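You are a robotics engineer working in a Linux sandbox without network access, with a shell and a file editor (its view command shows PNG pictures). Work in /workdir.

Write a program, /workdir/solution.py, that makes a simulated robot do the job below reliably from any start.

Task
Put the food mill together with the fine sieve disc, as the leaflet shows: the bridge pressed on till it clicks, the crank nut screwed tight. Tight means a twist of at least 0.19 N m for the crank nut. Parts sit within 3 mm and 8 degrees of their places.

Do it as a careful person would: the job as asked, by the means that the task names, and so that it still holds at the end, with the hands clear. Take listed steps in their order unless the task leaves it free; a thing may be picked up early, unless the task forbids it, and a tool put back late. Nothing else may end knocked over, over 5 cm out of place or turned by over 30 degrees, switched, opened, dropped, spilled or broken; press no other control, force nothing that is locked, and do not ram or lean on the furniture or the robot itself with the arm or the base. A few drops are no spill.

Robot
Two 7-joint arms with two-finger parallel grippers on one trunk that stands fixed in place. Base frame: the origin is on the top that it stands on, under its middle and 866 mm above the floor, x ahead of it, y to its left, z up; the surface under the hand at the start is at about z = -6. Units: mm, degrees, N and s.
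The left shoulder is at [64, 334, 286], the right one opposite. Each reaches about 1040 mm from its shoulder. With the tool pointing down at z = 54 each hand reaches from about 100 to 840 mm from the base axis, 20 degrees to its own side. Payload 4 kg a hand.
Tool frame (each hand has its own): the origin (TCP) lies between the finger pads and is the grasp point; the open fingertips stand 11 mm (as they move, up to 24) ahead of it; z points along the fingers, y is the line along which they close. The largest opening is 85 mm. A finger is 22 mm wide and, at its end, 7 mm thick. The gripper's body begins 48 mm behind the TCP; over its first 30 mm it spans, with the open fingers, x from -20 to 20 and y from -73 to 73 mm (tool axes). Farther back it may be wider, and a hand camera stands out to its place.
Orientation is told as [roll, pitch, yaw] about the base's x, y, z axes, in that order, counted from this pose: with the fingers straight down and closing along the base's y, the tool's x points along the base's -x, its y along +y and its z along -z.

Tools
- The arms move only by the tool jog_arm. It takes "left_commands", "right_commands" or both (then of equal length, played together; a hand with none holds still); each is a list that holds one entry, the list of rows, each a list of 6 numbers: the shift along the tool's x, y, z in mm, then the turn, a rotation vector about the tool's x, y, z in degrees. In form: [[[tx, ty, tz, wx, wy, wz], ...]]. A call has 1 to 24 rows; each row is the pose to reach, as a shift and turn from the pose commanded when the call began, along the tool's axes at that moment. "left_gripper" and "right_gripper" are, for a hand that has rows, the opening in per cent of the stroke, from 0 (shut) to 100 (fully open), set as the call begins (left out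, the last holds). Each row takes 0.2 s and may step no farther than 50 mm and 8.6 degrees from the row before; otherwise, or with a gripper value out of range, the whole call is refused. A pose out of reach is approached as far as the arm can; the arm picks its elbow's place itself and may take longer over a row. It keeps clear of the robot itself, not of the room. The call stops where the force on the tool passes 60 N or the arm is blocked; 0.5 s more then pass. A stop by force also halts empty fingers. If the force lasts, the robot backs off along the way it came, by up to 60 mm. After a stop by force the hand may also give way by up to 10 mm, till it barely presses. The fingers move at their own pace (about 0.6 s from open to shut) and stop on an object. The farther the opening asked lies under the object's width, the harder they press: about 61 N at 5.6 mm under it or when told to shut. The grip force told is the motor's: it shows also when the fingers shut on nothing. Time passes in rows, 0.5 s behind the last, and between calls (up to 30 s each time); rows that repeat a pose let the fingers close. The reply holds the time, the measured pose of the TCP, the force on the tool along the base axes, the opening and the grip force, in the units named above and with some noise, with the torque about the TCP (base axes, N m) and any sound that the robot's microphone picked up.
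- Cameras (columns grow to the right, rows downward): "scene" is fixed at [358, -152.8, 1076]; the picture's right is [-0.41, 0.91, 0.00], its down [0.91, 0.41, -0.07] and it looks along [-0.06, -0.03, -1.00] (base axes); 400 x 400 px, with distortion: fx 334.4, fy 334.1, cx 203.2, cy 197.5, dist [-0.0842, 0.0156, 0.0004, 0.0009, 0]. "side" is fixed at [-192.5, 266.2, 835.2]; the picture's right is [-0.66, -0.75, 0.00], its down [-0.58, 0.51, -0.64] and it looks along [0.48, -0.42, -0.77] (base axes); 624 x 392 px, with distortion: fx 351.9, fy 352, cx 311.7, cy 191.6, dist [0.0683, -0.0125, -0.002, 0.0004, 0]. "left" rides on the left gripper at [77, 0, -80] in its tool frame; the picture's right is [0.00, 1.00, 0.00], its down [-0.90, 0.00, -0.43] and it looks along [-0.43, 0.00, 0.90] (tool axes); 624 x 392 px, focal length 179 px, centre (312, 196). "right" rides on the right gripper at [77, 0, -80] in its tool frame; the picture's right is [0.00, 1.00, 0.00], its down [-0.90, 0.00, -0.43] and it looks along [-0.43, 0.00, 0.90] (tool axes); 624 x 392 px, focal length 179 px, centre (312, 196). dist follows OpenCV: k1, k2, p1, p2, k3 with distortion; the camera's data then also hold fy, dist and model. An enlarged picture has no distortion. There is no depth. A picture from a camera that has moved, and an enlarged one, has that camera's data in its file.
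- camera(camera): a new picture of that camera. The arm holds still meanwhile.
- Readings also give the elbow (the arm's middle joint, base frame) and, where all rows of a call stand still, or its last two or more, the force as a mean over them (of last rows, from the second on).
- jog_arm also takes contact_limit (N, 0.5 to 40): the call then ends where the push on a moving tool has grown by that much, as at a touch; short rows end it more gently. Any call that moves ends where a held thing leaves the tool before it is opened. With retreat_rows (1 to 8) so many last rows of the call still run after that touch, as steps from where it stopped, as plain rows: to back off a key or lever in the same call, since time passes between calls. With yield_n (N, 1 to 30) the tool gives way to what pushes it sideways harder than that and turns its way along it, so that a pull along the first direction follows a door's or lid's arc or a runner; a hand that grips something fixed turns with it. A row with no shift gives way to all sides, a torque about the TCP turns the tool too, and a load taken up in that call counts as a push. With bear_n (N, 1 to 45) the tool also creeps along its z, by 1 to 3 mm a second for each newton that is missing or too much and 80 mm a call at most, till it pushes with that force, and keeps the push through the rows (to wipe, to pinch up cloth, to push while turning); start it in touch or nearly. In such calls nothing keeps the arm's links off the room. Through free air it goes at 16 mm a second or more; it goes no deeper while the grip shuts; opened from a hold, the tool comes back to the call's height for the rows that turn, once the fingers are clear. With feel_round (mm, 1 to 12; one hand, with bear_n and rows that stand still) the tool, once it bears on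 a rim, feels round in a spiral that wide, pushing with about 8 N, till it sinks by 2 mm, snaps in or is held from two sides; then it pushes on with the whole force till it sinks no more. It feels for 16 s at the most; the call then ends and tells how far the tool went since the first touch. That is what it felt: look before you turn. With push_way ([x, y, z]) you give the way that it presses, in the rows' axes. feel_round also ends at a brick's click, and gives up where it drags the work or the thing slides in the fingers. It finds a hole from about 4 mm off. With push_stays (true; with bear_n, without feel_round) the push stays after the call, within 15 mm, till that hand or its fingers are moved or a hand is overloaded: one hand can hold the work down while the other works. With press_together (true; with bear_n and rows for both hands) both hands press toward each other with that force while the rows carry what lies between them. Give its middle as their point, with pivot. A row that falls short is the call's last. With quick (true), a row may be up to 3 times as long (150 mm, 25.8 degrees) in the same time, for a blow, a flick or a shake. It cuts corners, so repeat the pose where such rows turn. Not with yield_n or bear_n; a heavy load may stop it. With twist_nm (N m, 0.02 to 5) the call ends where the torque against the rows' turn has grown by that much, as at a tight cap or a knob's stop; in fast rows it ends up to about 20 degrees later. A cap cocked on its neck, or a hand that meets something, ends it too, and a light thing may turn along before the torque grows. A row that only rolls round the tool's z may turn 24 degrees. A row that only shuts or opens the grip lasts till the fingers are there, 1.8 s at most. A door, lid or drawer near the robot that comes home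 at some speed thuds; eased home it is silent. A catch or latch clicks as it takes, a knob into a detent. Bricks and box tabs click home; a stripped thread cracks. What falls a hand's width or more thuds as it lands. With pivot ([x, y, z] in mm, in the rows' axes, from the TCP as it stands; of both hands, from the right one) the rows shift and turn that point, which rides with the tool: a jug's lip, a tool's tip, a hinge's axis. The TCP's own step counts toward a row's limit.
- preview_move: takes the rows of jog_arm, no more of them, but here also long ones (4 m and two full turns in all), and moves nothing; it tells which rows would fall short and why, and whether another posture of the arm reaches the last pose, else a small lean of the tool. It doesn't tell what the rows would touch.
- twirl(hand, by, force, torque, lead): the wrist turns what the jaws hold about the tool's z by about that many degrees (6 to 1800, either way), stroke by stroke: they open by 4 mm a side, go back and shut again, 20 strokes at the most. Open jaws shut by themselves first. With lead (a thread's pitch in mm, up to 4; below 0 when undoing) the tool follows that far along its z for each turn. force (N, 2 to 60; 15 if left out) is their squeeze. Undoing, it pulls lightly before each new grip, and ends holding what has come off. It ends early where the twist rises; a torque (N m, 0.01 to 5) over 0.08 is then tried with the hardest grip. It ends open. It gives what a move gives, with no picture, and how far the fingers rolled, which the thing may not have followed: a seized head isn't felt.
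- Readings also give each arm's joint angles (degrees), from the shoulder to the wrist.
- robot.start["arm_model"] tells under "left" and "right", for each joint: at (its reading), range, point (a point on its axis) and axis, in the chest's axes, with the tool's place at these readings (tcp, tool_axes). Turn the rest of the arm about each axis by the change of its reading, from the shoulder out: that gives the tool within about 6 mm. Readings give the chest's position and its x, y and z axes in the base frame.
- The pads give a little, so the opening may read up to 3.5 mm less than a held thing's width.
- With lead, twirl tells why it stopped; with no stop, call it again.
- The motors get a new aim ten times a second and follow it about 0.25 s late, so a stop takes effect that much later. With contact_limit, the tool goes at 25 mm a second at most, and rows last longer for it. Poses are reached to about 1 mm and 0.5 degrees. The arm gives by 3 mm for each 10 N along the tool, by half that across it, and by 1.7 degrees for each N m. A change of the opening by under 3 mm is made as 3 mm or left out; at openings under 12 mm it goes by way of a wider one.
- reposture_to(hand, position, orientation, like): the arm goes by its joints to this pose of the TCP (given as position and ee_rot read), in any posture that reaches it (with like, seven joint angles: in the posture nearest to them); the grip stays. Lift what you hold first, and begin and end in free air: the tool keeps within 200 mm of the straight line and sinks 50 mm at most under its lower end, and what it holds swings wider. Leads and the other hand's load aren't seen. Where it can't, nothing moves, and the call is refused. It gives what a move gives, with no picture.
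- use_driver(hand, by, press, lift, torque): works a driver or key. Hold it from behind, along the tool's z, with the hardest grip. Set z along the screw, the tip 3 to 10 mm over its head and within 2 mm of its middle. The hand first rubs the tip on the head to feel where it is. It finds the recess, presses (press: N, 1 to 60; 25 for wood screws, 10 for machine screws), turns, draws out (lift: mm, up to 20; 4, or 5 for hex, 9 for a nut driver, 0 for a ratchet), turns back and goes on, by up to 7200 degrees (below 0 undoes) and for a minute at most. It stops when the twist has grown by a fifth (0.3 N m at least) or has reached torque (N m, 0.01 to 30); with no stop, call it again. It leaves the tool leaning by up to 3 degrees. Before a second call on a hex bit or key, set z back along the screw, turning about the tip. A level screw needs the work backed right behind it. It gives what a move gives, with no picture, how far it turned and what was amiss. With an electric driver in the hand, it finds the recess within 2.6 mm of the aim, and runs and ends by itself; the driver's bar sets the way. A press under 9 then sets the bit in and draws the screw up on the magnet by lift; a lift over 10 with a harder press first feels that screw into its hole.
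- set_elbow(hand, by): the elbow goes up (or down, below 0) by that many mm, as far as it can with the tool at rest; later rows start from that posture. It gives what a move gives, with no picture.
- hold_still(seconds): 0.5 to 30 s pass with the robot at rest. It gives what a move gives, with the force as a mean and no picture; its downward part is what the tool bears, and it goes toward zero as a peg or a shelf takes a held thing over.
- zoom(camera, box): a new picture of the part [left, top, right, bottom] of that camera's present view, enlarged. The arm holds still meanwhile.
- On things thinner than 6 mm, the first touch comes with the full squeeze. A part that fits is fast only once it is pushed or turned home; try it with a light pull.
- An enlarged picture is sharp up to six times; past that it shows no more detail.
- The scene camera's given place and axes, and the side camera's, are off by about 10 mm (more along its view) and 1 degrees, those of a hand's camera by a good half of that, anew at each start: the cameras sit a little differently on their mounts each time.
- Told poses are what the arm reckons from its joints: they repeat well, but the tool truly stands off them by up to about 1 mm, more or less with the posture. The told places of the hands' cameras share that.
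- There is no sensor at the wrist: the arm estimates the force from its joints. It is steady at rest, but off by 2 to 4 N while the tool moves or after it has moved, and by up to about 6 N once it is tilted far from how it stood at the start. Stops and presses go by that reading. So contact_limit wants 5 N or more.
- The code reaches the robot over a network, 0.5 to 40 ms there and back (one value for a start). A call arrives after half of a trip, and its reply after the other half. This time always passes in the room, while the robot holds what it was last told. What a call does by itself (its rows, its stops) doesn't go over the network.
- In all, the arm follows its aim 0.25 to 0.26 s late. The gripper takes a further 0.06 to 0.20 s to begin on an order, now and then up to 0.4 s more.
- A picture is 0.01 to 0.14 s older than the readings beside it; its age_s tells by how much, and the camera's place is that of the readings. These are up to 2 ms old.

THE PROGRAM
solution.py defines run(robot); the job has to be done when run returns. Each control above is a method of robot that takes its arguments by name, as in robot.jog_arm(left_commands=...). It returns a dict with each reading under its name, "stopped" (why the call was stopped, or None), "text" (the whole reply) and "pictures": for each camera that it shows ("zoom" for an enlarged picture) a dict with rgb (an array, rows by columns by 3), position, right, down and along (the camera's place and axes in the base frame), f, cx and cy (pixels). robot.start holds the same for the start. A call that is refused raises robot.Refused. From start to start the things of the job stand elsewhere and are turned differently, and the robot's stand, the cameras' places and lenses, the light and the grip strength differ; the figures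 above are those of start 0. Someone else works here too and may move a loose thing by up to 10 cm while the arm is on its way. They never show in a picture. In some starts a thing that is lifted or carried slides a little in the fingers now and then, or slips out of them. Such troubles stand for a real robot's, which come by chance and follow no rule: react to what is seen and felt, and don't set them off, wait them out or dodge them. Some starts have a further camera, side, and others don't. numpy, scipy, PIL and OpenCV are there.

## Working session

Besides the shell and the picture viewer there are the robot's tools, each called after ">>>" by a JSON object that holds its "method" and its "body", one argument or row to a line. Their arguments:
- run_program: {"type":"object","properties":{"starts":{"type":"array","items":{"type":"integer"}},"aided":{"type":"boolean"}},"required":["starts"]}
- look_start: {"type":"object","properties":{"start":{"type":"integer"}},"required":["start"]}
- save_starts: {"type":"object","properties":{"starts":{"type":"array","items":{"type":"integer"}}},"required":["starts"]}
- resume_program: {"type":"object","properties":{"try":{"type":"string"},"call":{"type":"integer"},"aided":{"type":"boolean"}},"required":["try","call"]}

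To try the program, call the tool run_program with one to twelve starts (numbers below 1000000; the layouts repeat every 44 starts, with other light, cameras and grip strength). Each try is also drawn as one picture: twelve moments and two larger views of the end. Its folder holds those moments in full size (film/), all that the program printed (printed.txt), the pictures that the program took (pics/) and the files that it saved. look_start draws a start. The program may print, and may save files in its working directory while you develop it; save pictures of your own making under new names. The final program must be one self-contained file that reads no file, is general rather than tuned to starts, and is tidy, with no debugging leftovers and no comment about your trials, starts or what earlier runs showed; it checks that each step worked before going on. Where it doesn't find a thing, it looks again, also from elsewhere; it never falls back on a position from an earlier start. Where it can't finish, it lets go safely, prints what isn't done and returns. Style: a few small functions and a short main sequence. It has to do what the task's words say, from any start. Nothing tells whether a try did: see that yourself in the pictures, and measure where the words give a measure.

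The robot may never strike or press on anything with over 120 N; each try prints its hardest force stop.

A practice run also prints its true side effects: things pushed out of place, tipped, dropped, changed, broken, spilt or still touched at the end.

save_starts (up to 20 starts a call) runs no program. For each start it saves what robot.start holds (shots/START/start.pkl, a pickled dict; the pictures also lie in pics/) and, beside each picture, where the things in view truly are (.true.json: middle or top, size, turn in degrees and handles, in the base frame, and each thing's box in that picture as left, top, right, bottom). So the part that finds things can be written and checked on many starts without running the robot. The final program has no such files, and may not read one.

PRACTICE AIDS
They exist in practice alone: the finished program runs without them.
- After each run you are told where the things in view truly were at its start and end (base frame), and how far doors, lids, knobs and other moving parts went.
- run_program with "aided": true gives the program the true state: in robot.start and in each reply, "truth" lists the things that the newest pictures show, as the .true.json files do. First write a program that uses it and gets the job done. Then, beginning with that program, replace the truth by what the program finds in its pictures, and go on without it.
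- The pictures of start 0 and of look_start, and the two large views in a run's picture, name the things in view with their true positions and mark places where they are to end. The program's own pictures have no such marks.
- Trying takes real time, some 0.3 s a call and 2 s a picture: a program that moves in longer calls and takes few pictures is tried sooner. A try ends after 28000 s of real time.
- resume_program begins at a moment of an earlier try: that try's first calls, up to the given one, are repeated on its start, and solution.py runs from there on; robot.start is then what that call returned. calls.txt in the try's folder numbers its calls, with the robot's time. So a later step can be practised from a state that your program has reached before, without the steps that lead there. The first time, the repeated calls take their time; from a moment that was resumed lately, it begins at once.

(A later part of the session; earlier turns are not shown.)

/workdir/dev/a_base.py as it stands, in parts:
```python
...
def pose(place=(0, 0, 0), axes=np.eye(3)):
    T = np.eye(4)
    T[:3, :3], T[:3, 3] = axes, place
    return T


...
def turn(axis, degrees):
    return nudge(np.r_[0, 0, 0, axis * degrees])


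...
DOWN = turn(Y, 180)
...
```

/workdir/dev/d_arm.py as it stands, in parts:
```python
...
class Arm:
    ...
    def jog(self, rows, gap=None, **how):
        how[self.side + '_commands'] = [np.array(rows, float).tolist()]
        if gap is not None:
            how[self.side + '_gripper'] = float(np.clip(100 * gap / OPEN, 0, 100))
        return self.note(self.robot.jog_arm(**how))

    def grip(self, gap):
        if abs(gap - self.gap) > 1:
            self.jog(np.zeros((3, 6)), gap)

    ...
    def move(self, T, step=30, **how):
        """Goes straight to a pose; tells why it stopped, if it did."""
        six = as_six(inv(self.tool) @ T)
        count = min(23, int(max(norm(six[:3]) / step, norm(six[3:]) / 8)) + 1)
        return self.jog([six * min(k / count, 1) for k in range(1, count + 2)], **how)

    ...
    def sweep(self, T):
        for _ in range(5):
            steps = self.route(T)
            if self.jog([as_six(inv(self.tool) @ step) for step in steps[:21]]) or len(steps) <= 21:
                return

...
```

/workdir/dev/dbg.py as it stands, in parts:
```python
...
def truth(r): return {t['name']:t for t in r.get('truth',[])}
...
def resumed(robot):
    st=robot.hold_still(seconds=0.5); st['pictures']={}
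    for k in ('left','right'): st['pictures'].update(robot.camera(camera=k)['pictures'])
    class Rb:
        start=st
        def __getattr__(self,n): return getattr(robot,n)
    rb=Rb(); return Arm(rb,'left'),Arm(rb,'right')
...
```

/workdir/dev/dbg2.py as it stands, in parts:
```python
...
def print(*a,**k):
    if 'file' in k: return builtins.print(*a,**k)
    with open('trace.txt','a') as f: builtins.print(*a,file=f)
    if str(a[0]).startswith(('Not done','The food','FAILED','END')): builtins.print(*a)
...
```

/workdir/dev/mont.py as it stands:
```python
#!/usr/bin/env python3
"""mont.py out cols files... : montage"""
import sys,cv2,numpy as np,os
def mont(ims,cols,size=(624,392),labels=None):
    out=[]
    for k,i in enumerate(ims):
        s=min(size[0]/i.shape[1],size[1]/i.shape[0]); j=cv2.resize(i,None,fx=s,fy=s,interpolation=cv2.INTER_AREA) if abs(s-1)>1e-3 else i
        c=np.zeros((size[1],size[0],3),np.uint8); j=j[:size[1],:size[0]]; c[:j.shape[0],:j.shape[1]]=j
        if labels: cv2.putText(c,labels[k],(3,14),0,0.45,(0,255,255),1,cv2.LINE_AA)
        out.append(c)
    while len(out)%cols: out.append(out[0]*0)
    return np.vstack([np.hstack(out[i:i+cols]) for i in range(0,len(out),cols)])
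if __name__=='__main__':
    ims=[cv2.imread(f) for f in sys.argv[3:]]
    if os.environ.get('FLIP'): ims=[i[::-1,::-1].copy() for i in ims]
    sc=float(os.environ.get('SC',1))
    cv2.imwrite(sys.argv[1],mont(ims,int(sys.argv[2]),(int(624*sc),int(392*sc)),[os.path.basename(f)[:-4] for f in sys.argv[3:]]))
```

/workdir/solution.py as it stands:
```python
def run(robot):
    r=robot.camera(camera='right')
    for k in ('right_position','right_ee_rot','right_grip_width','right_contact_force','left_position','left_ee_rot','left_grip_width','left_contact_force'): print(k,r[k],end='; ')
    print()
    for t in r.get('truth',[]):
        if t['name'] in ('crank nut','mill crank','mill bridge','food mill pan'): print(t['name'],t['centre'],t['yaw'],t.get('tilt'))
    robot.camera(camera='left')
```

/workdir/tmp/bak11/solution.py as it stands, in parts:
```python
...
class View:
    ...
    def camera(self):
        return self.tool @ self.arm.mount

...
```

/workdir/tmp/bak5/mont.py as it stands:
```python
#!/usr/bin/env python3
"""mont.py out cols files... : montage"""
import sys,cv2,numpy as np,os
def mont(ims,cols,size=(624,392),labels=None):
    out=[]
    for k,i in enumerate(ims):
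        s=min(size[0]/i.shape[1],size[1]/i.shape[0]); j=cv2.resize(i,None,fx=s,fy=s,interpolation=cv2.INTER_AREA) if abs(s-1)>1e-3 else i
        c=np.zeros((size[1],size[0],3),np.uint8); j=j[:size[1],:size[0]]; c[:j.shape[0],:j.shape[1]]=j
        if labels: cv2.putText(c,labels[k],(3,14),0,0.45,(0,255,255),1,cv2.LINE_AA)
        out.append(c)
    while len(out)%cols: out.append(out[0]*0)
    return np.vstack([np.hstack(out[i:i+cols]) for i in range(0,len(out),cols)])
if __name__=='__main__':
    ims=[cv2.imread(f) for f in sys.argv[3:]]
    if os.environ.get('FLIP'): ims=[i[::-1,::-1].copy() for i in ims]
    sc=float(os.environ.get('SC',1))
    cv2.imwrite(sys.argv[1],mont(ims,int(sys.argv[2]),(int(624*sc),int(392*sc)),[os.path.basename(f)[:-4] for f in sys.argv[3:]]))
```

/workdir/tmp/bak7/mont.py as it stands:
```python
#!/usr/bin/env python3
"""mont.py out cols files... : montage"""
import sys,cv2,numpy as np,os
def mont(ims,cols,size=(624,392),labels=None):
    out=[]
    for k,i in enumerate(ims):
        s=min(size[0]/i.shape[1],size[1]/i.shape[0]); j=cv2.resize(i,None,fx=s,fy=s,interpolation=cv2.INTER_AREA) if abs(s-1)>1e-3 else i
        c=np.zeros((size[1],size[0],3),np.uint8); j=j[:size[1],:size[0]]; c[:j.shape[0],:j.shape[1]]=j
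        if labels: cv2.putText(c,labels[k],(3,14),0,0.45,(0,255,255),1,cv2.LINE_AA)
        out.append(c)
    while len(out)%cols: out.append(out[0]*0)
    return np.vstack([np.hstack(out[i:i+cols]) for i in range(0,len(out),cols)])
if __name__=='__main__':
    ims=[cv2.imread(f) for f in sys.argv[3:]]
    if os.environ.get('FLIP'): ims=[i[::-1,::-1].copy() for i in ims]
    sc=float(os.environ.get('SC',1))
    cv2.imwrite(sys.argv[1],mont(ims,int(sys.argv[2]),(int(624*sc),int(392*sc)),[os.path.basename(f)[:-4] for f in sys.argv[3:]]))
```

>>> {"method": "resume_program", "body": {
  "try": "055_start448",
  "call": 425,
  "aided": true
}}

```text
start 448: the program crashed; ended at 949 s after 1 calls; force stops 0; side effects: fm nut is still touched; picture: runs/057_start448/film.png
truly, at the start (base frame, mm): food mill pan middle [364.0, 181.0, 44.0], turned -93.0 degrees; fine sieve disc middle [236.0, 374.0, 18.0], turned 37.0 degrees; mill paddle middle [313.0, -12.0, 50.0], turned -74.0 degrees; mill crank middle [341.0, -143.0, 31.0], turned -94.0 degrees; mill bridge middle [429.0, -85.0, 16.0], turned -94.0 degrees; crank nut middle [268.0, -98.0, 9.0], turned 138.0 degrees; nutcracker lever middle [709.0, 321.0, 198.0], turned to -0.0 degrees (shut 0.0, open 62.0); citrus press lever middle [728.0, 571.0, 328.0], turned to -0.0 degrees (shut 0.0, open 65.0); food mill right board middle [350.0, -80.0, 10.0], turned -94.0 degrees; food mill left board middle [349.0, 450.0, -3.0], turned -89.0 degrees; food mill leaflet middle [610.0, 26.0, 123.0], turned -93.0 degrees; coarse sieve disc middle [408.0, 506.0, 18.0], turned -89.0 degrees; nutcracker middle [677.0, 323.0, 28.0], turned -93.0 degrees; hazelnut cup middle [292.0, -295.0, 28.0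], turned -123.0 degrees
truly, at the end (base frame, mm): food mill pan middle [358.0, 176.0, 44.0], turned -91.0 degrees; fine sieve disc middle [401.0, 175.0, 33.0], turned -112.0 degrees; mill paddle middle [402.0, 186.0, 68.0], turned -2.0 degrees; mill crank middle [402.0, 206.0, 116.0], turned 90.0 degrees; mill bridge middle [402.0, 175.0, 90.0], turned -91.0 degrees; crank nut middle [403.0, 176.0, 115.0], turned -57.0 degrees; food mill left board middle [349.0, 450.0, -3.0], turned -89.0 degrees; food mill leaflet middle [610.0, 26.0, 123.0], turned -93.0 degrees; coarse sieve disc middle [408.0, 506.0, 18.0], turned -89.0 degrees; food mill right board middle [349.0, -80.0, 10.0], turned -94.0 degrees; nutcracker middle [677.0, 323.0, 28.0], turned -93.0 degrees; nutcracker lever middle [709.0, 321.0, 198.0], turned to -0.0 degrees (shut 0.0, open 62.0); juice glass middle [322.0, 649.0, 30.0], turned 87.0 degrees
truly, parts that move: nutcracker lever turns from 0 (shut) to 62 (open) degrees: -0 at the start, -0 to -0 on the way, -0 at the end; citrus press lever turns from 0 (shut) to 65 (open) degrees: -0 at the start, -0 to -0 on the way, -0 at the end; oat flaker crank turns from 0 (shut) to 360 (open) degrees: 0 at the start, 0 to 0 on the way, 0 at the end
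Traceback (most recent call last):
  File "solution.py", line 3, in run
    for k in ('right_position','right_ee_rot','right_grip_width','right_contact_force','left_position','left_ee_rot','left_grip_width','left_contact_force'): print(k,r[k],end='; ')
                                                                                                                                                                      ~^^^
KeyError: 'right_position'
```

```bash
cd /workdir && cat > tmp/peek.py <<'E'
def run(robot):
    print(' | '.join(l for l in robot.start['text'].split('\n') if not l.startswith(('chest','truth')) and 'elbow' not in l)[:1100])
    r=robot.camera(camera='right')
    for t in r.get('truth',[]):
        if t['name'] in ('crank nut','mill crank','mill bridge','food mill pan'): print(t['name'],t['centre'],t['yaw'],t.get('tilt'))
    robot.camera(camera='left')
E
cp tmp/peek.py solution.py
```

```text
(no output)
```

>>> {"method": "resume_program", "body": {
  "try": "055_start448",
  "call": 439,
  "aided": true
}}

```text
start 448: the program ran to its end; ended at 973 s after 2 calls; force stops 0; side effects: fm nut is still touched; picture: runs/058_start448/film.png
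truly, at the start (base frame, mm): food mill pan middle [364.0, 181.0, 44.0], turned -93.0 degrees; fine sieve disc middle [236.0, 374.0, 18.0], turned 37.0 degrees; mill paddle middle [313.0, -12.0, 50.0], turned -74.0 degrees; mill crank middle [341.0, -143.0, 31.0], turned -94.0 degrees; mill bridge middle [429.0, -85.0, 16.0], turned -94.0 degrees; crank nut middle [268.0, -98.0, 9.0], turned 138.0 degrees; nutcracker lever middle [709.0, 321.0, 198.0], turned to -0.0 degrees (shut 0.0, open 62.0); citrus press lever middle [728.0, 571.0, 328.0], turned to -0.0 degrees (shut 0.0, open 65.0); food mill right board middle [350.0, -80.0, 10.0], turned -94.0 degrees; food mill left board middle [349.0, 450.0, -3.0], turned -89.0 degrees; food mill leaflet middle [610.0, 26.0, 123.0], turned -93.0 degrees; coarse sieve disc middle [408.0, 506.0, 18.0], turned -89.0 degrees; nutcracker middle [677.0, 323.0, 28.0], turned -93.0 degrees; hazelnut cup middle [292.0, -295.0, 28.0], turned -123.0 degrees
truly, at the end (base frame, mm): food mill pan middle [364.0, 170.0, 44.0], turned -95.0 degrees; fine sieve disc middle [406.0, 166.0, 33.0], turned -115.0 degrees; mill paddle middle [406.0, 177.0, 68.0], turned 1.0 degrees; mill crank middle [405.0, 197.0, 116.0], turned 93.0 degrees; mill bridge middle [407.0, 167.0, 90.0], turned -95.0 degrees; crank nut middle [407.0, 166.0, 114.0], turned 97.0 degrees; food mill left board middle [349.0, 450.0, -3.0], turned -89.0 degrees; food mill leaflet middle [610.0, 26.0, 123.0], turned -93.0 degrees; coarse sieve disc middle [408.0, 506.0, 18.0], turned -89.0 degrees; food mill right board middle [349.0, -80.0, 10.0], turned -94.0 degrees; nutcracker middle [677.0, 323.0, 28.0], turned -93.0 degrees; nutcracker lever middle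 [709.0, 321.0, 198.0], turned to -0.0 degrees (shut 0.0, open 62.0); juice glass middle [322.0, 649.0, 30.0], turned 87.0 degrees
truly, parts that move: nutcracker lever turns from 0 (shut) to 62 (open) degrees: -0 at the start, -0 to -0 on the way, -0 at the end; citrus press lever turns from 0 (shut) to 65 (open) degrees: -0 at the start, -0 to -0 on the way, -0 at the end
time_s: 973.1 | left_position: [403.7, 248.9, 126.0] | left_ee_rot: [-0.3, -64.9, -85.2] | left_contact_force: [3.3, 2.5, 0.2] | left_mean force: [3.27, 2.48, 0.14] | left_ft_torque: [-0.24, 0.09, -0.48] | left_grip_width: 24.1 | left_gripper_force: 0.0 | left_joint angles: [-28.4, 48.3, 4.8, 120.1, -60.0, 73.6, -9.3] | right_position: [411.0, 175.7, 132.0] | right_ee_rot: [0.1, 0.0, 100.6] | right_contact_force: [0.3, -0.9, -0.6] | right_mean force: [0.66, -1.07, -0.66] | right_ft_torque: [0.29, -0.04, -0.03] | right_grip_width: 37.4 | right_gripper_force: 0.2 | right_joint angles: [64.5, 50.8, 21.1, 61.7, -17.2, 70.3, -124.2] | right joints allow a turn about the tool's z of: [60.0, -340.0]
food mill pan [364.0, 170.0, 44.0] -95.0 0
mill crank [405.0, 197.0, 116.0] 93.0 1
mill bridge [407.0, 167.0, 90.0] -95.0 0
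crank nut [407.0, 166.0, 114.0] 97.0 0
```

```bash
cd /workdir && cat dev/lg.py; for r in 054_start305 054_start306 050_start231; do echo == $r; grep -a "grip_nut\|stroke" runs/$r/trace.txt | sed 's/\[ *[0-9]* #/#/; s/  */ /g' | sed -E 's/(stroke [a-z0-9]+ [0-9]+) .*:[-0-9.]+ /\1 /' | cut -c1-90 | head -12; done
```

```text
#!/usr/bin/env python3
"""lg.py RUN side from to : compact call log"""
import sys,re
run,side=sys.argv[1:3];a,b=(int(sys.argv[3]),int(sys.argv[4])) if len(sys.argv)>3 else (0,99999)
for l in open(f'/workdir/runs/{run}/log.txt'):
    n=int(l.split()[0][1:]);head,*rest=l.strip().split(' | ')
    if not a<=n<=b or side not in head or 'zoom' in head: continue
    d=dict(x.split(': ',1) for x in rest if ': ' in x)
    ex=[x[:90] for x in rest if not x.startswith(('left_','right_','time_s')) and 'joints allow' not in x]
    j=[round(v) for v in eval(d[side+'_joint angles'])]
    print(re.sub(r"left_|right_|'|commands: |\.0\b|jog_arm ","",head)[:95].replace(', ',','),'>',d['time_s'],d[side+'_position'].replace(' ',''),[round(v) for v in eval(d[side+'_ee_rot'])],'F',d[side+'_contact_force'].replace(' ',''),'w',d[side+'_grip_width'],*([j] if 'J' in sys.argv else []),*ex)
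== 054_start305
#331] grip_nut 26.0 [382.3 87.2 136. ] [2.2 0.5 2. ] 108.9
#340] stroke inf 0 [382.6 87.1 134.7] [ 1.3 2.4 -1.2]
#345] grip_nut 26.0 [382.4 86.6 136.3] [-0.5 1.5 -0.5] 108.8
#354] stroke inf 0 [382.5 86.3 134.8] [ 0.6 1.8 -0.1]
#360] grip_nut 26.0 [382.9 87.6 136.9] [ 0.7 1.5 -0.5] 108.5
#369] stroke inf 0 [382.4 87.4 135.4] [ 0.6 -0.4 -0.9]
#374] grip_nut 26.4 [382.3 86.9 136.7] [1.8 1.6 1.1] 108.7
#383] stroke inf 0 [382.5 86.3 135.2] [-1.2 -0.6 -0.1]
#388] grip_nut 26.4 [382.9 86.6 136.1] [ 1.2 1.7 -0.5] 108.5
#397] stroke inf 0 [382.5 86.4 134.6] [0.9 1.6 0.1]
#402] grip_nut 26.4 [382. 87.4 136.7] [1.3 1.6 0. ] 109.2
#411] stroke inf 0 [382. 87. 135.8] [ 1.4 1.8 -1.6]
== 054_start306
#381] grip_nut 25.6 [371.7 -61.4 141.4] [ 1.5 -1.3 1.1] 109.4
#390] stroke inf 0 [372.2 -61.8 141. ] [ 1.4 -0.7 1.8]
#395] grip_nut 25.2 [371.7 -61.5 142.5] [ 0. -0.5 1.2] 109.7
#404] stroke inf 0 [372. -61.4 141.9] [-1.7 0.1 2.3]
#409] grip_nut 25.2 [372.3 -61.3 142.4] [-0.2 0.7 0.9] 109.4
#418] stroke inf 0 [372.2 -61. 141.8] [-0.1 0.6 2.8]
#423] grip_nut 25.2 [371.5 -61.1 141.6] [ 0.3 0.8 -0.4] 109.4
#432] stroke inf 0 [371.5 -61. 141.2] [-0.4 -0.1 3.5]
#437] grip_nut 25.2 [371.7 -61.2 141.8] [-0.4 -1.4 0.2] 109.6
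#446] stroke inf 0 [372. -61. 141.2] [-1.2 -0.3 3.9]
#451] grip_nut 25.6 [372.1 -61.4 141.8] [ 0.5 -0.8 1. ] 109.8
#460] stroke inf 0 [372. -60.5 141.4] [-1.2 -1.4 2.7]
== 050_start231
#333] grip_nut 25.2 [397.8 105.6 142. ] [ 1.9 -0.2 1.5] 124.4
#342] stroke inf 0 [397.5 105.2 141.6] [-1.3 1.4 2.1]
#347] grip_nut 25.5 [398.2 104.5 142.5] [0.2 0.7 2.3] 124.1
#356] stroke inf 0 [398.2 103.9 141.8] [0.3 0.3 4.4]
#361] grip_nut 25.5 [398.8 104.6 143.2] [-0.1 0.3 2.3] 124.8
#370] stroke inf 0 [398.3 104.7 142.7] [0.1 0.6 4.8]
#375] grip_nut 25.5 [398.3 105.1 142.8] [-1.5 0.2 1.4] 124.7
#384] stroke inf 0 [397.8 104.8 142.1] [-1.2 0.1 0.1]
#389] grip_nut 25.9 [397.5 104.7 142.4] [-1.2 0.5 2. ] 125.0
#398] stroke inf 0 [397.9 104.4 141.5] [ 0.9 -0.2 1.5]
#404] grip_nut 25.9 [398.3 104.5 143.3] [-0.8 0.5 2.2] 125.3
#413] stroke inf 0 [397.7 105. 142.3] [-0.3 1.1 4.1]
```

```bash
cd /workdir && cat > tmp/x1.py <<'E'
def run(robot):
    L,R=resumed(robot);L.other,R.other=R,L
    def tr(tag):
        t=truth(robot.camera(camera='right'));n,p=t['crank nut'],t['food mill pan']
        print(tag,'off',(np.array(n['centre'])-R.tool[:3,3]).round(0),'pan',np.int32(p['centre']),int(p['yaw']),'t',p.get('tilt'),'w',R.gap,'F',R.force,'L',np.round(np.array(R.reply['left_contact_force'])-idle,1),file=f,flush=True)
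    f=open('x.txt','w');idle=L.force
    def over(w):
        place=np.array([411,175.7,132.8]);x,y,_=place-R.shoulder
        return pose(place)@turn(Z,np.degrees(np.arctan2(y,x))+w+180)@DOWN
    tr('start %s'%R.tool[:3,3])
    for k in range(9):
        if k: R.sweep(over(135))
        R.move(over(135),step=5,contact_limit=8);tr('%d back'%k)
        R.grip(28.5);R.grip(0);tr('  shut')
        for j in range(9):
            R.jog([(0,0,a/360,0,0,a) for a in np.linspace(0,30,5)[1:]])
            if j%3==2: tr('  roll')
        R.grip(37.4);tr('  open')
E
cat dev/a_base.py dev/b_shapes.py dev/c_vision.py dev/d_arm.py dev/dbg.py tmp/x1.py > solution.py
```

```text
(no output)
```

>>> {"method": "resume_program", "body": {
  "try": "055_start448",
  "call": 313,
  "aided": true
}}

```text
start 448: the program ran to its end; ended at 983 s after 191 calls; force stops 0; side effects: fm crank is still touched; picture: runs/059_start448/film.png
truly, at the start (base frame, mm): food mill pan middle [364.0, 181.0, 44.0], turned -93.0 degrees; fine sieve disc middle [236.0, 374.0, 18.0], turned 37.0 degrees; mill paddle middle [313.0, -12.0, 50.0], turned -74.0 degrees; mill crank middle [341.0, -143.0, 31.0], turned -94.0 degrees; mill bridge middle [429.0, -85.0, 16.0], turned -94.0 degrees; crank nut middle [268.0, -98.0, 9.0], turned 138.0 degrees; nutcracker lever middle [709.0, 321.0, 198.0], turned to -0.0 degrees (shut 0.0, open 62.0); citrus press lever middle [728.0, 571.0, 328.0], turned to -0.0 degrees (shut 0.0, open 65.0); food mill right board middle [350.0, -80.0, 10.0], turned -94.0 degrees; food mill left board middle [349.0, 450.0, -3.0], turned -89.0 degrees; food mill leaflet middle [610.0, 26.0, 123.0], turned -93.0 degrees; coarse sieve disc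 middle [408.0, 506.0, 18.0], turned -89.0 degrees; nutcracker middle [677.0, 323.0, 28.0], turned -93.0 degrees; hazelnut cup middle [292.0, -295.0, 28.0], turned -123.0 degrees
truly, at the end (base frame, mm): food mill pan middle [370.0, 177.0, 44.0], turned -91.0 degrees; fine sieve disc middle [414.0, 175.0, 33.0], turned -111.0 degrees; mill paddle middle [414.0, 186.0, 68.0], turned 4.0 degrees; mill crank middle [410.0, 206.0, 116.0], turned 98.0 degrees; mill bridge middle [414.0, 176.0, 90.0], turned -91.0 degrees; crank nut middle [414.0, 175.0, 114.0], turned 38.0 degrees; food mill left board middle [349.0, 450.0, -3.0], turned -89.0 degrees; food mill leaflet middle [610.0, 26.0, 123.0], turned -93.0 degrees; coarse sieve disc middle [408.0, 506.0, 18.0], turned -89.0 degrees; food mill right board middle [349.0, -80.0, 10.0], turned -94.0 degrees; nutcracker middle [677.0, 323.0, 28.0], turned -93.0 degrees; nutcracker lever middle [709.0, 321.0, 198.0], turned to -0.0 degrees (shut 0.0, open 62.0); juice glass middle [322.0, 649.0, 30.0], turned 87.0 degrees
truly, parts that move: nutcracker lever turns from 0 (shut) to 62 (open) degrees: -0 at the start, -0 to -0 on the way, -0 at the end; citrus press lever turns from 0 (shut) to 65 (open) degrees: -0 at the start, -0 to -0 on the way, -0 at the end; oat flaker crank turns from 0 (shut) to 360 (open) degrees: 0 at the start, 0 to 0 on the way, 0 at the end
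```

```bash
cd /workdir && sed 's/  */ /g; s/\. / /g' $(ls -d runs/*_start448 | tail -1)/x.txt
```

```text
start [409.4 176.4 183.8] off [ 1 -0 -64.] pan [366 177 44] -91 t 0 w 37.4 F [ 0.3 -0.4 -0.3] L [0 0 0.]
0 back off [ -1 0 -12.] pan [366 177 44] -91 t 0 w 37.4 F [1.1 0.4 0.7] L [-0.1 -0.1 0.1]
 shut off [ -1 1 -12.] pan [366 177 44] -91 t 0 w 25.5 F [1.6 0.5 0.2] L [-0.1 -0.2 0 ]
 roll off [ -1 2 -12.] pan [366 178 44] -91 t 0 w 25.5 F [ 0.7 -3.9 1.5] L [0.2 0.1 0.1]
 roll off [ 0 1 -12.] pan [367 178 44] -91 t 0 w 25.5 F [-2 -0.7 0.1] L [ 0.4 -0.2 0.1]
 roll off [ 0 -0 -12.] pan [367 178 44] -91 t 0 w 25.5 F [ 0 -1.1 0.3] L [0.3 0 0 ]
 open off [ -1 2 -12.] pan [367 178 44] -91 t 0 w 37.4 F [ 0.3 -1.3 0.2] L [0.1 0 0.1]
1 back off [ -2 3 -13.] pan [367 178 44] -91 t 0 w 37.4 F [-0.4 -0.8 -1.6] L [ 0.2 -0.2 0.1]
 shut off [ -0 2 -14.] pan [367 178 44] -91 t 0 w 25.2 F [-0.6 -0.7 -1.1] L [0 0 0.1]
 roll off [ -0 0 -14.] pan [367 178 44] -91 t 0 w 25.2 F [ 0.5 1 -0.4] L [0.4 0 0.2]
 roll off [ -1 1 -14.] pan [367 178 44] -91 t 0 w 25.2 F [-0.8 -1 -0.7] L [ 0.4 -0.3 0.2]
 roll off [ -1 1 -14.] pan [367 178 44] -91 t 0 w 25.2 F [ 0.1 -0.4 -0.7] L [ 0.4 -0.3 0.3]
 open off [ -1 1 -14.] pan [367 178 44] -91 t 0 w 37.4 F [ 0.1 -0.3 -0.8] L [ 0 -0.3 0 ]
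2 back off [ -1 2 -14.] pan [367 178 44] -91 t 0 w 37.4 F [ 0.3 -1.5 -0.9] L [0 0 0.1]
 shut off [ -1 1 -14.] pan [367 178 44] -91 t 0 w 24.8 F [ 0.1 -1.3 -0.7] L [ 0.2 0.1 -0.1]
 roll off [ -1 1 -14.] pan [367 178 44] -91 t 0 w 24.8 F [ 0 0.2 -0.7] L [ 0.2 -0.1 0.1]
 roll off [ -0 1 -15.] pan [367 178 44] -91 t 0 w 24.8 F [ 0.6 -1.2 -1.6] L [0.5 0 0.1]
 roll off [ -0 0 -15.] pan [367 178 44] -91 t 0 w 24.8 F [-1.1 -1.4 1.8] L [0.2 0.1 0.2]
 open off [ -1 0 -14.] pan [367 178 44] -91 t 0 w 37.1 F [-0.3 -1.3 -1.2] L [0.2 0.3 0 ]
3 back off [ -1 1 -15.] pan [367 178 44] -91 t 0 w 37.1 F [-0.4 -0.5 -0.8] L [0 0.1 0 ]
 shut off [ -1 1 -15.] pan [367 178 44] -91 t 0 w 24.8 F [-1 -0.3 -0.2] L [0.1 0.1 0 ]
 roll off [ -0 2 -15.] pan [367 178 44] -91 t 0 w 24.8 F [-0.2 -0.7 -0.1] L [0.2 0.2 0.1]
 roll off [ 0 1 -15.] pan [367 178 44] -91 t 0 w 24.8 F [-0.4 -0.2 -0.4] L [0 0.1 0 ]
 roll off [ -0 0 -16.] pan [367 178 44] -91 t 0 w 24.8 F [-0.5 0.4 -0.3] L [ 0.5 0.1 -0.2]
 open off [ -0 2 -16.] pan [367 178 44] -91 t 0 w 37.1 F [ 0.7 -0.5 -0.1] L [0.1 0 0 ]
4 back off [ 0 1 -16.] pan [367 178 44] -91 t 0 w 37.1 F [-0.5 -2.5 -0.4] L [-0.1 0 0.1]
 shut off [ 0 1 -16.] pan [367 178 44] -91 t 0 w 24.8 F [-0.5 -2.6 0 ] L [ 0.2 0.1 -0.1]
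 roll off [ -1 1 -16.] pan [367 178 44] -91 t 0 w 24.8 F [ 0.4 -0.9 -1.3] L [ 0.3 -0.1 0.3]
 roll off [ -1 0 -15.] pan [367 178 44] -91 t 0 w 24.8 F [-1 -1.9 -0.8] L [0.3 0.2 0.2]
 roll off [ -0 1 -15.] pan [367 178 44] -91 t 0 w 24.8 F [ 0.9 -1 -1.4] L [ 0.3 0.3 -0.2]
 open off [ -0 1 -15.] pan [367 178 44] -91 t 0 w 37.1 F [ 1.1 -1.1 -1.3] L [ 0.2 -0.1 -0.2]
5 back off [ -1 1 -16.] pan [367 178 44] -91 t 0 w 37.1 F [-0.5 -1.3 -0.6] L [ 0.2 0.2 -0.1]
 shut off [ 0 1 -16.] pan [367 178 44] -91 t 0 w 24.5 F [-0.7 -1.7 -0.1] L [ 0.2 0.2 -0.1]
 roll off [ -1 0 -16.] pan [367 178 44] -91 t 0 w 24.5 F [-0.7 -0.3 0 ] L [0.3 0.1 0.1]
 roll off [ -1 0 -16.] pan [367 178 44] -91 t 0 w 24.5 F [-0.6 -2 0.6] L [0.4 0.4 0 ]
 roll off [ -1 1 -16.] pan [367 178 44] -91 t 0 w 24.5 F [ 0.1 -1.9 0.4] L [0.5 0.1 0.3]
 open off [ -1 1 -16.] pan [367 178 44] -91 t 0 w 38.1 F [ 0.5 -1.3 0.4] L [0.3 0.1 0.3]
6 back off [ -1 1 -17.] pan [367 178 44] -91 t 0 w 38.1 F [ 2.2 0 -0.2] L [0.1 0 0.4]
 shut off [ -1 1 -17.] pan [367 178 44] -91 t 0 w 24.5 F [2 0 0.1] L [0.4 0.1 0.4]
 roll off [ -1 0 -17.] pan [367 178 44] -91 t 0 w 24.5 F [-1.8 -1.1 -0.3] L [ 0.5 -0.2 0.5]
 roll off [ -1 1 -17.] pan [367 178 44] -91 t 0 w 24.5 F [-0.3 -0.1 -0.9] L [ 0.5 -0.1 0.4]
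 roll off [ -1 1 -18.] pan [367 178 44] -91 t 0 w 24.5 F [ 0.3 -0.6 0 ] L [ 0.3 -0.2 0.5]
 open off [ -1 1 -18.] pan [367 178 44] -91 t 0 w 38.1 F [ 0.1 -0.6 0 ] L [ 0.3 -0.1 0.3]
7 back off [ -1 1 -18.] pan [367 178 44] -91 t 0 w 38.1 F [ 0.2 -2.1 0.2] L [ 0.1 -0.2 0.3]
 shut off [ -1 1 -18.] pan [367 178 44] -91 t 0 w 24.8 F [ 0.1 -2 0.4] L [ 0.3 -0.3 0.4]
 roll off [ -1 1 -18.] pan [367 178 44] -91 t 0 w 24.8 F [-1.2 -2.1 0.2] L [ 0.4 -0.3 0.6]
 roll off [ -1 0 -18.] pan [367 178 44] -91 t 0 w 24.8 F [ 1 -1.6 2.6] L [ 0.6 -0.2 -0.2]
 roll off [ -1 1 -18.] pan [367 178 44] -91 t 0 w 24.8 F [ 0.4 -1.9 3.2] L [-0.2 -0.3 0.4]
 open off [ -2 0 -18.] pan [366 177 44] -92 t 0 w 37.1 F [ 0.2 -1 0.4] L [-0.7 -0.5 0.5]
8 back off [ -2 -0 -20.] pan [366 177 44] -92 t 0 w 37.1 F [-0.4 -1.2 1.5] L [-0.8 -0.6 0.5]
 shut off [ -2 1 -19.] pan [366 177 44] -92 t 0 w 24.8 F [-0.1 -2.2 2.1] L [-0.5 -0.4 0.6]
 roll off [ -1 3 -20.] pan [366 178 44] -91 t 0 w 24.8 F [-1.1 -2.3 2.9] L [-0.2 -0.6 1 ]
 roll off [ 1 1 -19.] pan [366 178 44] -91 t 0 w 24.8 F [-1.5 -1.2 4 ] L [-0.7 -0.7 0.7]
 roll off [ -0 -1 -19.] pan [367 178 44] -91 t 0 w 24.8 F [-1.8 -0.9 2.7] L [-0.6 -0.9 0.7]
 open off [ 3 -1 -18.] pan [370 177 44] -91 t 0 w 37.1 F [ 0.4 -0.7 0.1] L [-0.8 -0.9 0.9]
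```

```bash
cd /workdir && cat > tmp/x1.py <<'E'
def run(robot):
    L,R=resumed(robot);L.other,R.other=R,L
    def tr(tag):
        t=truth(robot.camera(camera='right'));n,p,c=t['crank nut'],t['food mill pan'],t['mill crank']
        print(tag,R.tool[:3,3],'nut',np.int32(n['centre']),int(n['yaw']),'pan',np.int32(p['centre']),int(p['yaw']),'t',p.get('tilt'),'cr',int(c['yaw']),c.get('tilt'),'w',R.gap,'F',R.force,'L',np.round(np.array(R.reply['left_contact_force'])-idle,1),file=f,flush=True)
    f=open('x.txt','w');idle=L.force;print(idle,file=f)
    def over(w):
        place=np.array([410.5,176.1,133.8]);x,y,_=place-R.shoulder
        return pose(place)@turn(Z,np.degrees(np.arctan2(y,x))+w+180)@DOWN
    tr('start')
    for k in range(3):
        R.sweep(over(135))
        R.move(over(135),step=5,contact_limit=8);tr('%d back'%k)
        R.grip(28.5);R.grip(0);tr('  shut')
        for j in range(9):
            R.jog([(0,0,a/360,0,0,a) for a in np.linspace(0,30,5)[1:]]);tr('  r')
        R.grip(37.4);tr('  open')
E
cat dev/a_base.py dev/b_shapes.py dev/c_vision.py dev/d_arm.py dev/dbg.py tmp/x1.py > solution.py
```

```text
(no output)
```

>>> {"method": "resume_program", "body": {
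  "try": "055_start448",
  "call": 411,
  "aided": true
}}

```text
start 448: the program ran to its end; ended at 1006 s after 85 calls; force stops 0; side effects: none; picture: runs/060_start448/film.png
truly, at the start (base frame, mm): food mill pan middle [364.0, 181.0, 44.0], turned -93.0 degrees; fine sieve disc middle [236.0, 374.0, 18.0], turned 37.0 degrees; mill paddle middle [313.0, -12.0, 50.0], turned -74.0 degrees; mill crank middle [341.0, -143.0, 31.0], turned -94.0 degrees; mill bridge middle [429.0, -85.0, 16.0], turned -94.0 degrees; crank nut middle [268.0, -98.0, 9.0], turned 138.0 degrees; nutcracker lever middle [709.0, 321.0, 198.0], turned to -0.0 degrees (shut 0.0, open 62.0); citrus press lever middle [728.0, 571.0, 328.0], turned to -0.0 degrees (shut 0.0, open 65.0); food mill right board middle [350.0, -80.0, 10.0], turned -94.0 degrees; food mill left board middle [349.0, 450.0, -3.0], turned -89.0 degrees; food mill leaflet middle [610.0, 26.0, 123.0], turned -93.0 degrees; coarse sieve disc middle [408.0, 506.0, 18.0], turned -89.0 degrees; nutcracker middle [677.0, 323.0, 28.0], turned -93.0 degrees; hazelnut cup middle [292.0, -295.0, 28.0], turned -123.0 degrees
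truly, at the end (base frame, mm): food mill pan middle [358.0, 189.0, 44.0], turned -104.0 degrees; fine sieve disc middle [400.0, 178.0, 33.0], turned -121.0 degrees; mill paddle middle [402.0, 190.0, 68.0], turned -11.0 degrees; mill crank middle [403.0, 210.0, 116.0], turned 85.0 degrees; mill bridge middle [400.0, 178.0, 90.0], turned -104.0 degrees; crank nut middle [400.0, 179.0, 114.0], turned -164.0 degrees; food mill left board middle [349.0, 450.0, -3.0], turned -89.0 degrees; food mill leaflet middle [610.0, 26.0, 123.0], turned -93.0 degrees; coarse sieve disc middle [408.0, 506.0, 18.0], turned -89.0 degrees; food mill right board middle [349.0, -80.0, 10.0], turned -94.0 degrees; nutcracker middle [677.0, 323.0, 28.0], turned -93.0 degrees; nutcracker lever middle [709.0, 321.0, 198.0], turned to -0.0 degrees (shut 0.0, open 62.0); juice glass middle [322.0, 649.0, 30.0], turned 87.0 degrees
truly, parts that move: nutcracker lever turns from 0 (shut) to 62 (open) degrees: -0 at the start, -0 to -0 on the way, -0 at the end; citrus press lever turns from 0 (shut) to 65 (open) degrees: -0 at the start, -0 to -0 on the way, -0 at the end
```

```bash
cd /workdir && sed 's/  */ /g; s/\. / /g' $(ls -d runs/*_start448 | tail -1)/x.txt
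```

```text
[3.4 2.7 0.3]
start [410.7 175.4 132.4] nut [410 177 115] -147 pan [366 177 44] -91 t 0 cr 94 1 w 38.1 F [ 0.5 -0.2 -0.2] L [0 0 0.]
0 back [410.4 175.9 134.1] nut [410 177 115] -147 pan [366 177 44] -91 t 0 cr 94 1 w 38.1 F [ 1.2 0.1 -0.9] L [ 0 -0.1 -0.2]
 shut [410.4 176 134.1] nut [410 177 115] -147 pan [366 177 44] -91 t 0 cr 94 1 w 24.5 F [ 1.1 0.2 -0.7] L [-0.2 -0.1 0 ]
 r [410.6 176.1 134.1] nut [410 177 115] -177 pan [366 177 44] -91 t 0 cr 94 1 w 24.5 F [ 0.3 -1.1 0.3] L [ 0.2 -0.1 0.3]
 r [410.1 176.1 134 ] nut [410 177 115] 153 pan [366 177 44] -91 t 0 cr 94 1 w 24.5 F [ 0.1 -2.8 -0.1] L [0.5 0.3 0.2]
 r [410.8 176.4 134 ] nut [410 177 115] 123 pan [366 177 44] -91 t 0 cr 94 1 w 24.5 F [ 0.2 -1.5 -0.1] L [0.1 0.1 0 ]
 r [410.7 176 133.9] nut [410 177 115] 93 pan [366 177 44] -91 t 0 cr 94 1 w 24.5 F [ 0.5 0.1 -0.5] L [ 0.2 -0.1 0.1]
 r [410.9 175.7 133.9] nut [410 176 115] 63 pan [366 177 44] -91 t 0 cr 94 1 w 24.5 F [ 0.3 -1.7 -0.8] L [ 0 -0.3 0 ]
 r [410.1 176 133.7] nut [409 177 115] 33 pan [366 178 44] -91 t 0 cr 93 1 w 24.5 F [ 0 -3.8 0.3] L [ 0.2 -0.1 0 ]
 r [410.2 175.8 133.7] nut [409 177 115] 3 pan [366 178 44] -91 t 0 cr 93 1 w 24.5 F [-1.3 -3 0 ] L [-0.1 -0.1 -0.3]
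 r [409.7 176.3 133.7] nut [409 177 115] -27 pan [366 178 44] -91 t 0 cr 93 1 w 24.5 F [-0.2 -2.4 -0.3] L [ 0.1 0.4 -0.4]
 r [410.1 176.4 133.6] nut [410 177 115] -57 pan [366 178 44] -91 t 0 cr 94 1 w 24.5 F [ 0.7 -2.4 0.5] L [-0.1 0.3 -0.5]
 open [410.3 176.3 133.7] nut [416 178 115] -56 pan [373 178 44] -90 t 0 cr 100 2 w 37.1 F [ 1.7 -1.5 0.5] L [-0.3 0.2 -0.9]
1 back [409.3 176.6 134.1] nut [416 179 115] -2 pan [373 178 44] -90 t 0 cr 103 1 w 37.1 F [ 2.1 -1 0 ] L [-0.2 0 -0.9]
 shut [409.4 176.5 134.2] nut [416 179 115] -2 pan [373 178 44] -90 t 0 cr 103 2 w 25.9 F [ 2 -1.1 0.3] L [-0.4 0.1 -0.9]
 r [409.6 176.7 134.1] nut [416 175 115] -31 pan [373 176 44] -92 t 0 cr 100 1 w 25.9 F [-0.4 1 3.3] L [-0.2 -0.2 -0.8]
 r [409.8 176.5 134 ] nut [414 172 115] -62 pan [371 173 44] -93 t 0 cr 98 1 w 25.9 F [1.6 2.1 1.4] L [-0.2 0 -0.7]
 r [410.9 176.1 133.9] nut [412 169 115] -92 pan [368 172 44] -94 t 0 cr 95 1 w 25.9 F [ 2.1 -1.2 3.4] L [ 0 0 -0.8]
 r [410.6 175.3 134.2] nut [407 169 114] -121 pan [364 173 44] -95 t 0 cr 91 1 w 25.9 F [ 2.5 -2.1 3.1] L [-0.2 0.1 -0.7]
 r [410.3 174.4 133.9] nut [404 170 114] -152 pan [360 176 44] -97 t 0 cr 88 1 w 25.9 F [ 0.8 -2.5 4.9] L [ 0 0 -0.7]
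 r [409.4 174.1 133.8] nut [402 173 114] 179 pan [358 179 44] -98 t 0 cr 86 1 w 25.9 F [ 1.9 -4.2 3.9] L [-0.3 0.3 -0.8]
 r [408.7 174.4 133.9] nut [401 177 114] 149 pan [357 183 44] -98 t 0 cr 85 1 w 25.9 F [-1.2 -4.6 5.9] L [-0.1 0.4 -1 ]
 r [407.5 174.9 133.7] nut [402 181 114] 118 pan [359 187 44] -98 t 0 cr 86 1 w 25.9 F [-2.9 -2.9 4.4] L [ 0.7 0.1 -0.2]
 r [406.7 175.9 133.7] nut [405 184 114] 89 pan [362 189 44] -97 t 0 cr 89 1 w 25.9 F [-4.1 -2.9 5.4] L [ 0.5 0.9 -1.1]
 open [406.7 176 132.8] nut [410 184 114] 92 pan [366 189 44] -96 t 0 cr 94 1 w 37.1 F [-2.4 -0.2 -0.4] L [ 0.1 -0.6 -0.7]
2 back [409.8 176 133.8] nut [410 183 114] 104 pan [367 188 44] -96 t 0 cr 97 1 w 37.1 F [ 0.7 -2.1 0.6] L [-0.1 -0.6 -0.5]
 shut [410.6 175.7 134.3] nut [412 177 114] 102 pan [369 184 44] -98 t 0 cr 96 2 w 26.2 F [-0.2 -1.9 1.9] L [-0.2 -0.7 -0.5]
 r [410.5 175.6 134.3] nut [412 176 114] 72 pan [369 183 44] -98 t 0 cr 95 1 w 26.2 F [1.8 0.6 0.9] L [ 0 -0.7 -0.5]
 r [410.3 176.2 134.4] nut [411 176 114] 42 pan [368 183 44] -99 t 0 cr 94 1 w 26.2 F [2.3 1.5 1.3] L [ 0.1 -0.9 -0.6]
 r [410.8 175.7 134.3] nut [411 175 114] 12 pan [368 183 44] -99 t 0 cr 94 1 w 26.2 F [ 0.9 -0.6 2 ] L [ 0.1 -0.5 -0.6]
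 r [411.5 175 134.2] nut [410 174 114] -18 pan [368 182 44] -100 t 0 cr 94 1 w 26.2 F [0.9 0.4 2.7] L [ 0 -0.6 -0.5]
 r [411.8 175.3 134.2] nut [410 175 114] -48 pan [368 182 44] -100 t 0 cr 94 1 w 26.2 F [ 1.7 -0.4 3.9] L [-0.1 -0.4 -0.4]
 r [411.5 174.7 134.1] nut [409 175 114] -78 pan [367 183 44] -100 t 0 cr 93 1 w 26.2 F [1.9 0.3 0.8] L [-0.1 -0.4 -0.6]
 r [410.9 174.8 134 ] nut [409 176 113] -108 pan [367 183 44] -100 t 0 cr 92 1 w 26.2 F [ 1.7 -2.8 3.3] L [ 0.8 -0.6 -0.2]
 r [407.6 175.9 133.9] nut [406 178 113] -138 pan [364 186 44] -101 t 0 cr 87 1 w 26.2 F [-2.9 -3.8 3.7] L [ 4.5 -0.5 -1.1]
 r [403.2 177.3 134.1] nut [402 180 113] -167 pan [360 189 44] -103 t 0 cr 82 1 w 26.2 F [-7.2 -1.9 3.4] L [ 8.1 -1 -1.7]
 open [400.9 176.4 133.8] nut [400 179 114] -164 pan [358 189 44] -104 t 0 cr 85 1 w 38.1 F [ 0.9 -0.9 -1.4] L [ 0.1 -1.8 0.1]
```

```bash
cd /workdir && sed -i 's/R.grip(37.4)/R.grip(31.5)/; s/;tr(.  r.)$/;j%3==2 and tr("  r")/; s/for j in range(9)/for j in range(9 if k<2 else 6)/' tmp/x1.py && tail -8 tmp/x1.py && cat dev/a_base.py dev/b_shapes.py dev/c_vision.py dev/d_arm.py dev/dbg.py tmp/x1.py > solution.py
```

```text
    tr('start')
    for k in range(3):
        R.sweep(over(135))
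        R.move(over(135),step=5,contact_limit=8);tr('%d back'%k)
        R.grip(28.5);R.grip(0);tr('  shut')
        for j in range(9 if k<2 else 6):
            R.jog([(0,0,a/360,0,0,a) for a in np.linspace(0,30,5)[1:]]);j%3==2 and tr("  r")
        R.grip(31.5);tr('  open')
```

>>> {"method": "resume_program", "body": {
  "try": "055_start448",
  "call": 411,
  "aided": true
}}

```text
start 448: the program ran to its end; ended at 998 s after 63 calls; force stops 0; side effects: none; picture: runs/061_start448/film.png
truly, at the start (base frame, mm): food mill pan middle [364.0, 181.0, 44.0], turned -93.0 degrees; fine sieve disc middle [236.0, 374.0, 18.0], turned 37.0 degrees; mill paddle middle [313.0, -12.0, 50.0], turned -74.0 degrees; mill crank middle [341.0, -143.0, 31.0], turned -94.0 degrees; mill bridge middle [429.0, -85.0, 16.0], turned -94.0 degrees; crank nut middle [268.0, -98.0, 9.0], turned 138.0 degrees; nutcracker lever middle [709.0, 321.0, 198.0], turned to -0.0 degrees (shut 0.0, open 62.0); citrus press lever middle [728.0, 571.0, 328.0], turned to -0.0 degrees (shut 0.0, open 65.0); food mill right board middle [350.0, -80.0, 10.0], turned -94.0 degrees; food mill left board middle [349.0, 450.0, -3.0], turned -89.0 degrees; food mill leaflet middle [610.0, 26.0, 123.0], turned -93.0 degrees; coarse sieve disc middle [408.0, 506.0, 18.0], turned -89.0 degrees; nutcracker middle [677.0, 323.0, 28.0], turned -93.0 degrees; hazelnut cup middle [292.0, -295.0, 28.0], turned -123.0 degrees
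truly, at the end (base frame, mm): food mill pan middle [365.0, 178.0, 44.0], turned -92.0 degrees; fine sieve disc middle [409.0, 176.0, 33.0], turned -110.0 degrees; mill paddle middle [409.0, 188.0, 68.0], turned -2.0 degrees; mill crank middle [407.0, 208.0, 116.0], turned 93.0 degrees; mill bridge middle [409.0, 177.0, 90.0], turned -92.0 degrees; crank nut middle [408.0, 178.0, 114.0], turned -91.0 degrees; food mill left board middle [349.0, 450.0, -3.0], turned -89.0 degrees; food mill leaflet middle [610.0, 26.0, 123.0], turned -93.0 degrees; coarse sieve disc middle [408.0, 506.0, 18.0], turned -89.0 degrees; food mill right board middle [349.0, -80.0, 10.0], turned -94.0 degrees; nutcracker middle [677.0, 323.0, 28.0], turned -93.0 degrees; nutcracker lever middle [709.0, 321.0, 198.0], turned to -0.0 degrees (shut 0.0, open 62.0); juice glass middle [322.0, 649.0, 30.0], turned 87.0 degrees
truly, parts that move: nutcracker lever turns from 0 (shut) to 62 (open) degrees: -0 at the start, -0 to -0 on the way, -0 at the end; citrus press lever turns from 0 (shut) to 65 (open) degrees: -0 at the start, -0 to -0 on the way, -0 at the end
```

```bash
cd /workdir && sed 's/  */ /g; s/\. / /g' $(ls -d runs/*_start448 | tail -1)/x.txt; python - <<'E'
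exec(open('/workdir/dev/off.py').read())
fs=sorted(glob.glob('runs/055_start440/pics/*_zoom.png'),key=lambda f:int(os.path.basename(f).split('_')[0]))
fs=fs[22:-22];print(len(fs))
cv2.imwrite('tmp/m.png',mont([cv2.imread(f) for f in fs],10,(156,98),[os.path.basename(f)[:3] for f in fs]))
E
```

```text
[3.4 2.7 0.3]
start [410.7 175.4 132.4] nut [410 177 115] -147 pan [366 177 44] -91 t 0 cr 94 1 w 38.1 F [ 0.5 -0.2 -0.2] L [0 0 0.]
0 back [410.4 175.9 134.1] nut [410 177 115] -147 pan [366 177 44] -91 t 0 cr 94 1 w 38.1 F [ 1.2 0.1 -0.9] L [ 0 -0.1 -0.2]
 shut [410.4 176 134.1] nut [410 177 115] -147 pan [366 177 44] -91 t 0 cr 94 1 w 24.5 F [ 1.1 0.2 -0.7] L [-0.2 -0.1 0 ]
 r [410.4 176.3 133.7] nut [410 177 115] 123 pan [366 177 44] -91 t 0 cr 94 1 w 24.5 F [ 0.5 -1.2 -0.1] L [-0.1 -0.1 0 ]
 r [409.8 176 133.8] nut [409 177 115] 33 pan [366 178 44] -91 t 0 cr 93 1 w 24.5 F [ 0.4 -2.4 0 ] L [-0.4 -0.2 0.1]
 r [410.1 176.3 133.6] nut [410 177 115] -57 pan [366 178 44] -91 t 0 cr 94 1 w 24.5 F [-0.7 -1.1 0 ] L [ 0.2 -0.3 0.1]
 open [410.1 176.2 133.6] nut [413 178 115] -56 pan [369 178 44] -91 t 0 cr 97 1 w 31.1 F [ 1.3 -0.8 -0.1] L [-0.3 -0.4 0.2]
1 back [410 176.2 133.5] nut [413 178 115] -44 pan [369 178 44] -91 t 0 cr 100 1 w 31.1 F [ 1 -1.4 0.4] L [-0.2 -0.6 0.2]
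 shut [410 176.2 133.6] nut [413 178 115] -44 pan [369 178 44] -91 t 0 cr 100 1 w 25.9 F [ 0.9 -1.3 0.7] L [-0.3 -0.8 0.3]
 r [410.3 176.1 133.8] nut [410 173 114] -134 pan [367 175 44] -92 t 0 cr 94 1 w 25.9 F [ 1.2 -0.7 0.1] L [-0.2 -0.5 0.3]
 r [410.1 175.6 133.7] nut [406 176 114] 136 pan [363 177 44] -92 t 0 cr 90 1 w 25.9 F [ 0.2 -1.8 -0.5] L [-0.1 -0.2 0.2]
 r [409 176.2 133.5] nut [408 181 114] 45 pan [365 180 44] -89 t 0 cr 92 1 w 25.9 F [-2.2 -2.3 0.7] L [-0.1 0 0.3]
 open [410.7 175.7 133.1] nut [413 180 114] 48 pan [370 180 44] -89 t 0 cr 97 2 w 31.5 F [ 0.4 -2 0.7] L [-0.1 -0.4 0.4]
2 back [410.5 176 134.2] nut [411 180 114] 90 pan [367 180 44] -90 t 0 cr 97 1 w 31.5 F [-0.5 -0.3 0.3] L [-0.3 -0.5 0.2]
 shut [410.2 176.8 134 ] nut [411 178 114] 89 pan [367 179 44] -90 t 0 cr 97 1 w 25.9 F [ 0.2 -0.4 -0.2] L [-0.4 -0.5 0.2]
 r [410.5 177.1 134.1] nut [410 177 114] -1 pan [367 178 44] -91 t 0 cr 94 1 w 25.9 F [ 1.2 0 -0.3] L [-0.1 -0.4 0.3]
 r [409.8 176.6 133.9] nut [408 177 114] -91 pan [365 178 44] -92 t 0 cr 93 1 w 25.9 F [ 1.6 -0.3 -0.4] L [-0.2 -0.4 0.3]
 open [410.7 176.5 133.8] nut [408 178 114] -91 pan [365 178 44] -92 t 0 cr 93 1 w 31.5 F [ 0.1 0.1 -0.9] L [-0.1 -0.5 0.3]
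93
```

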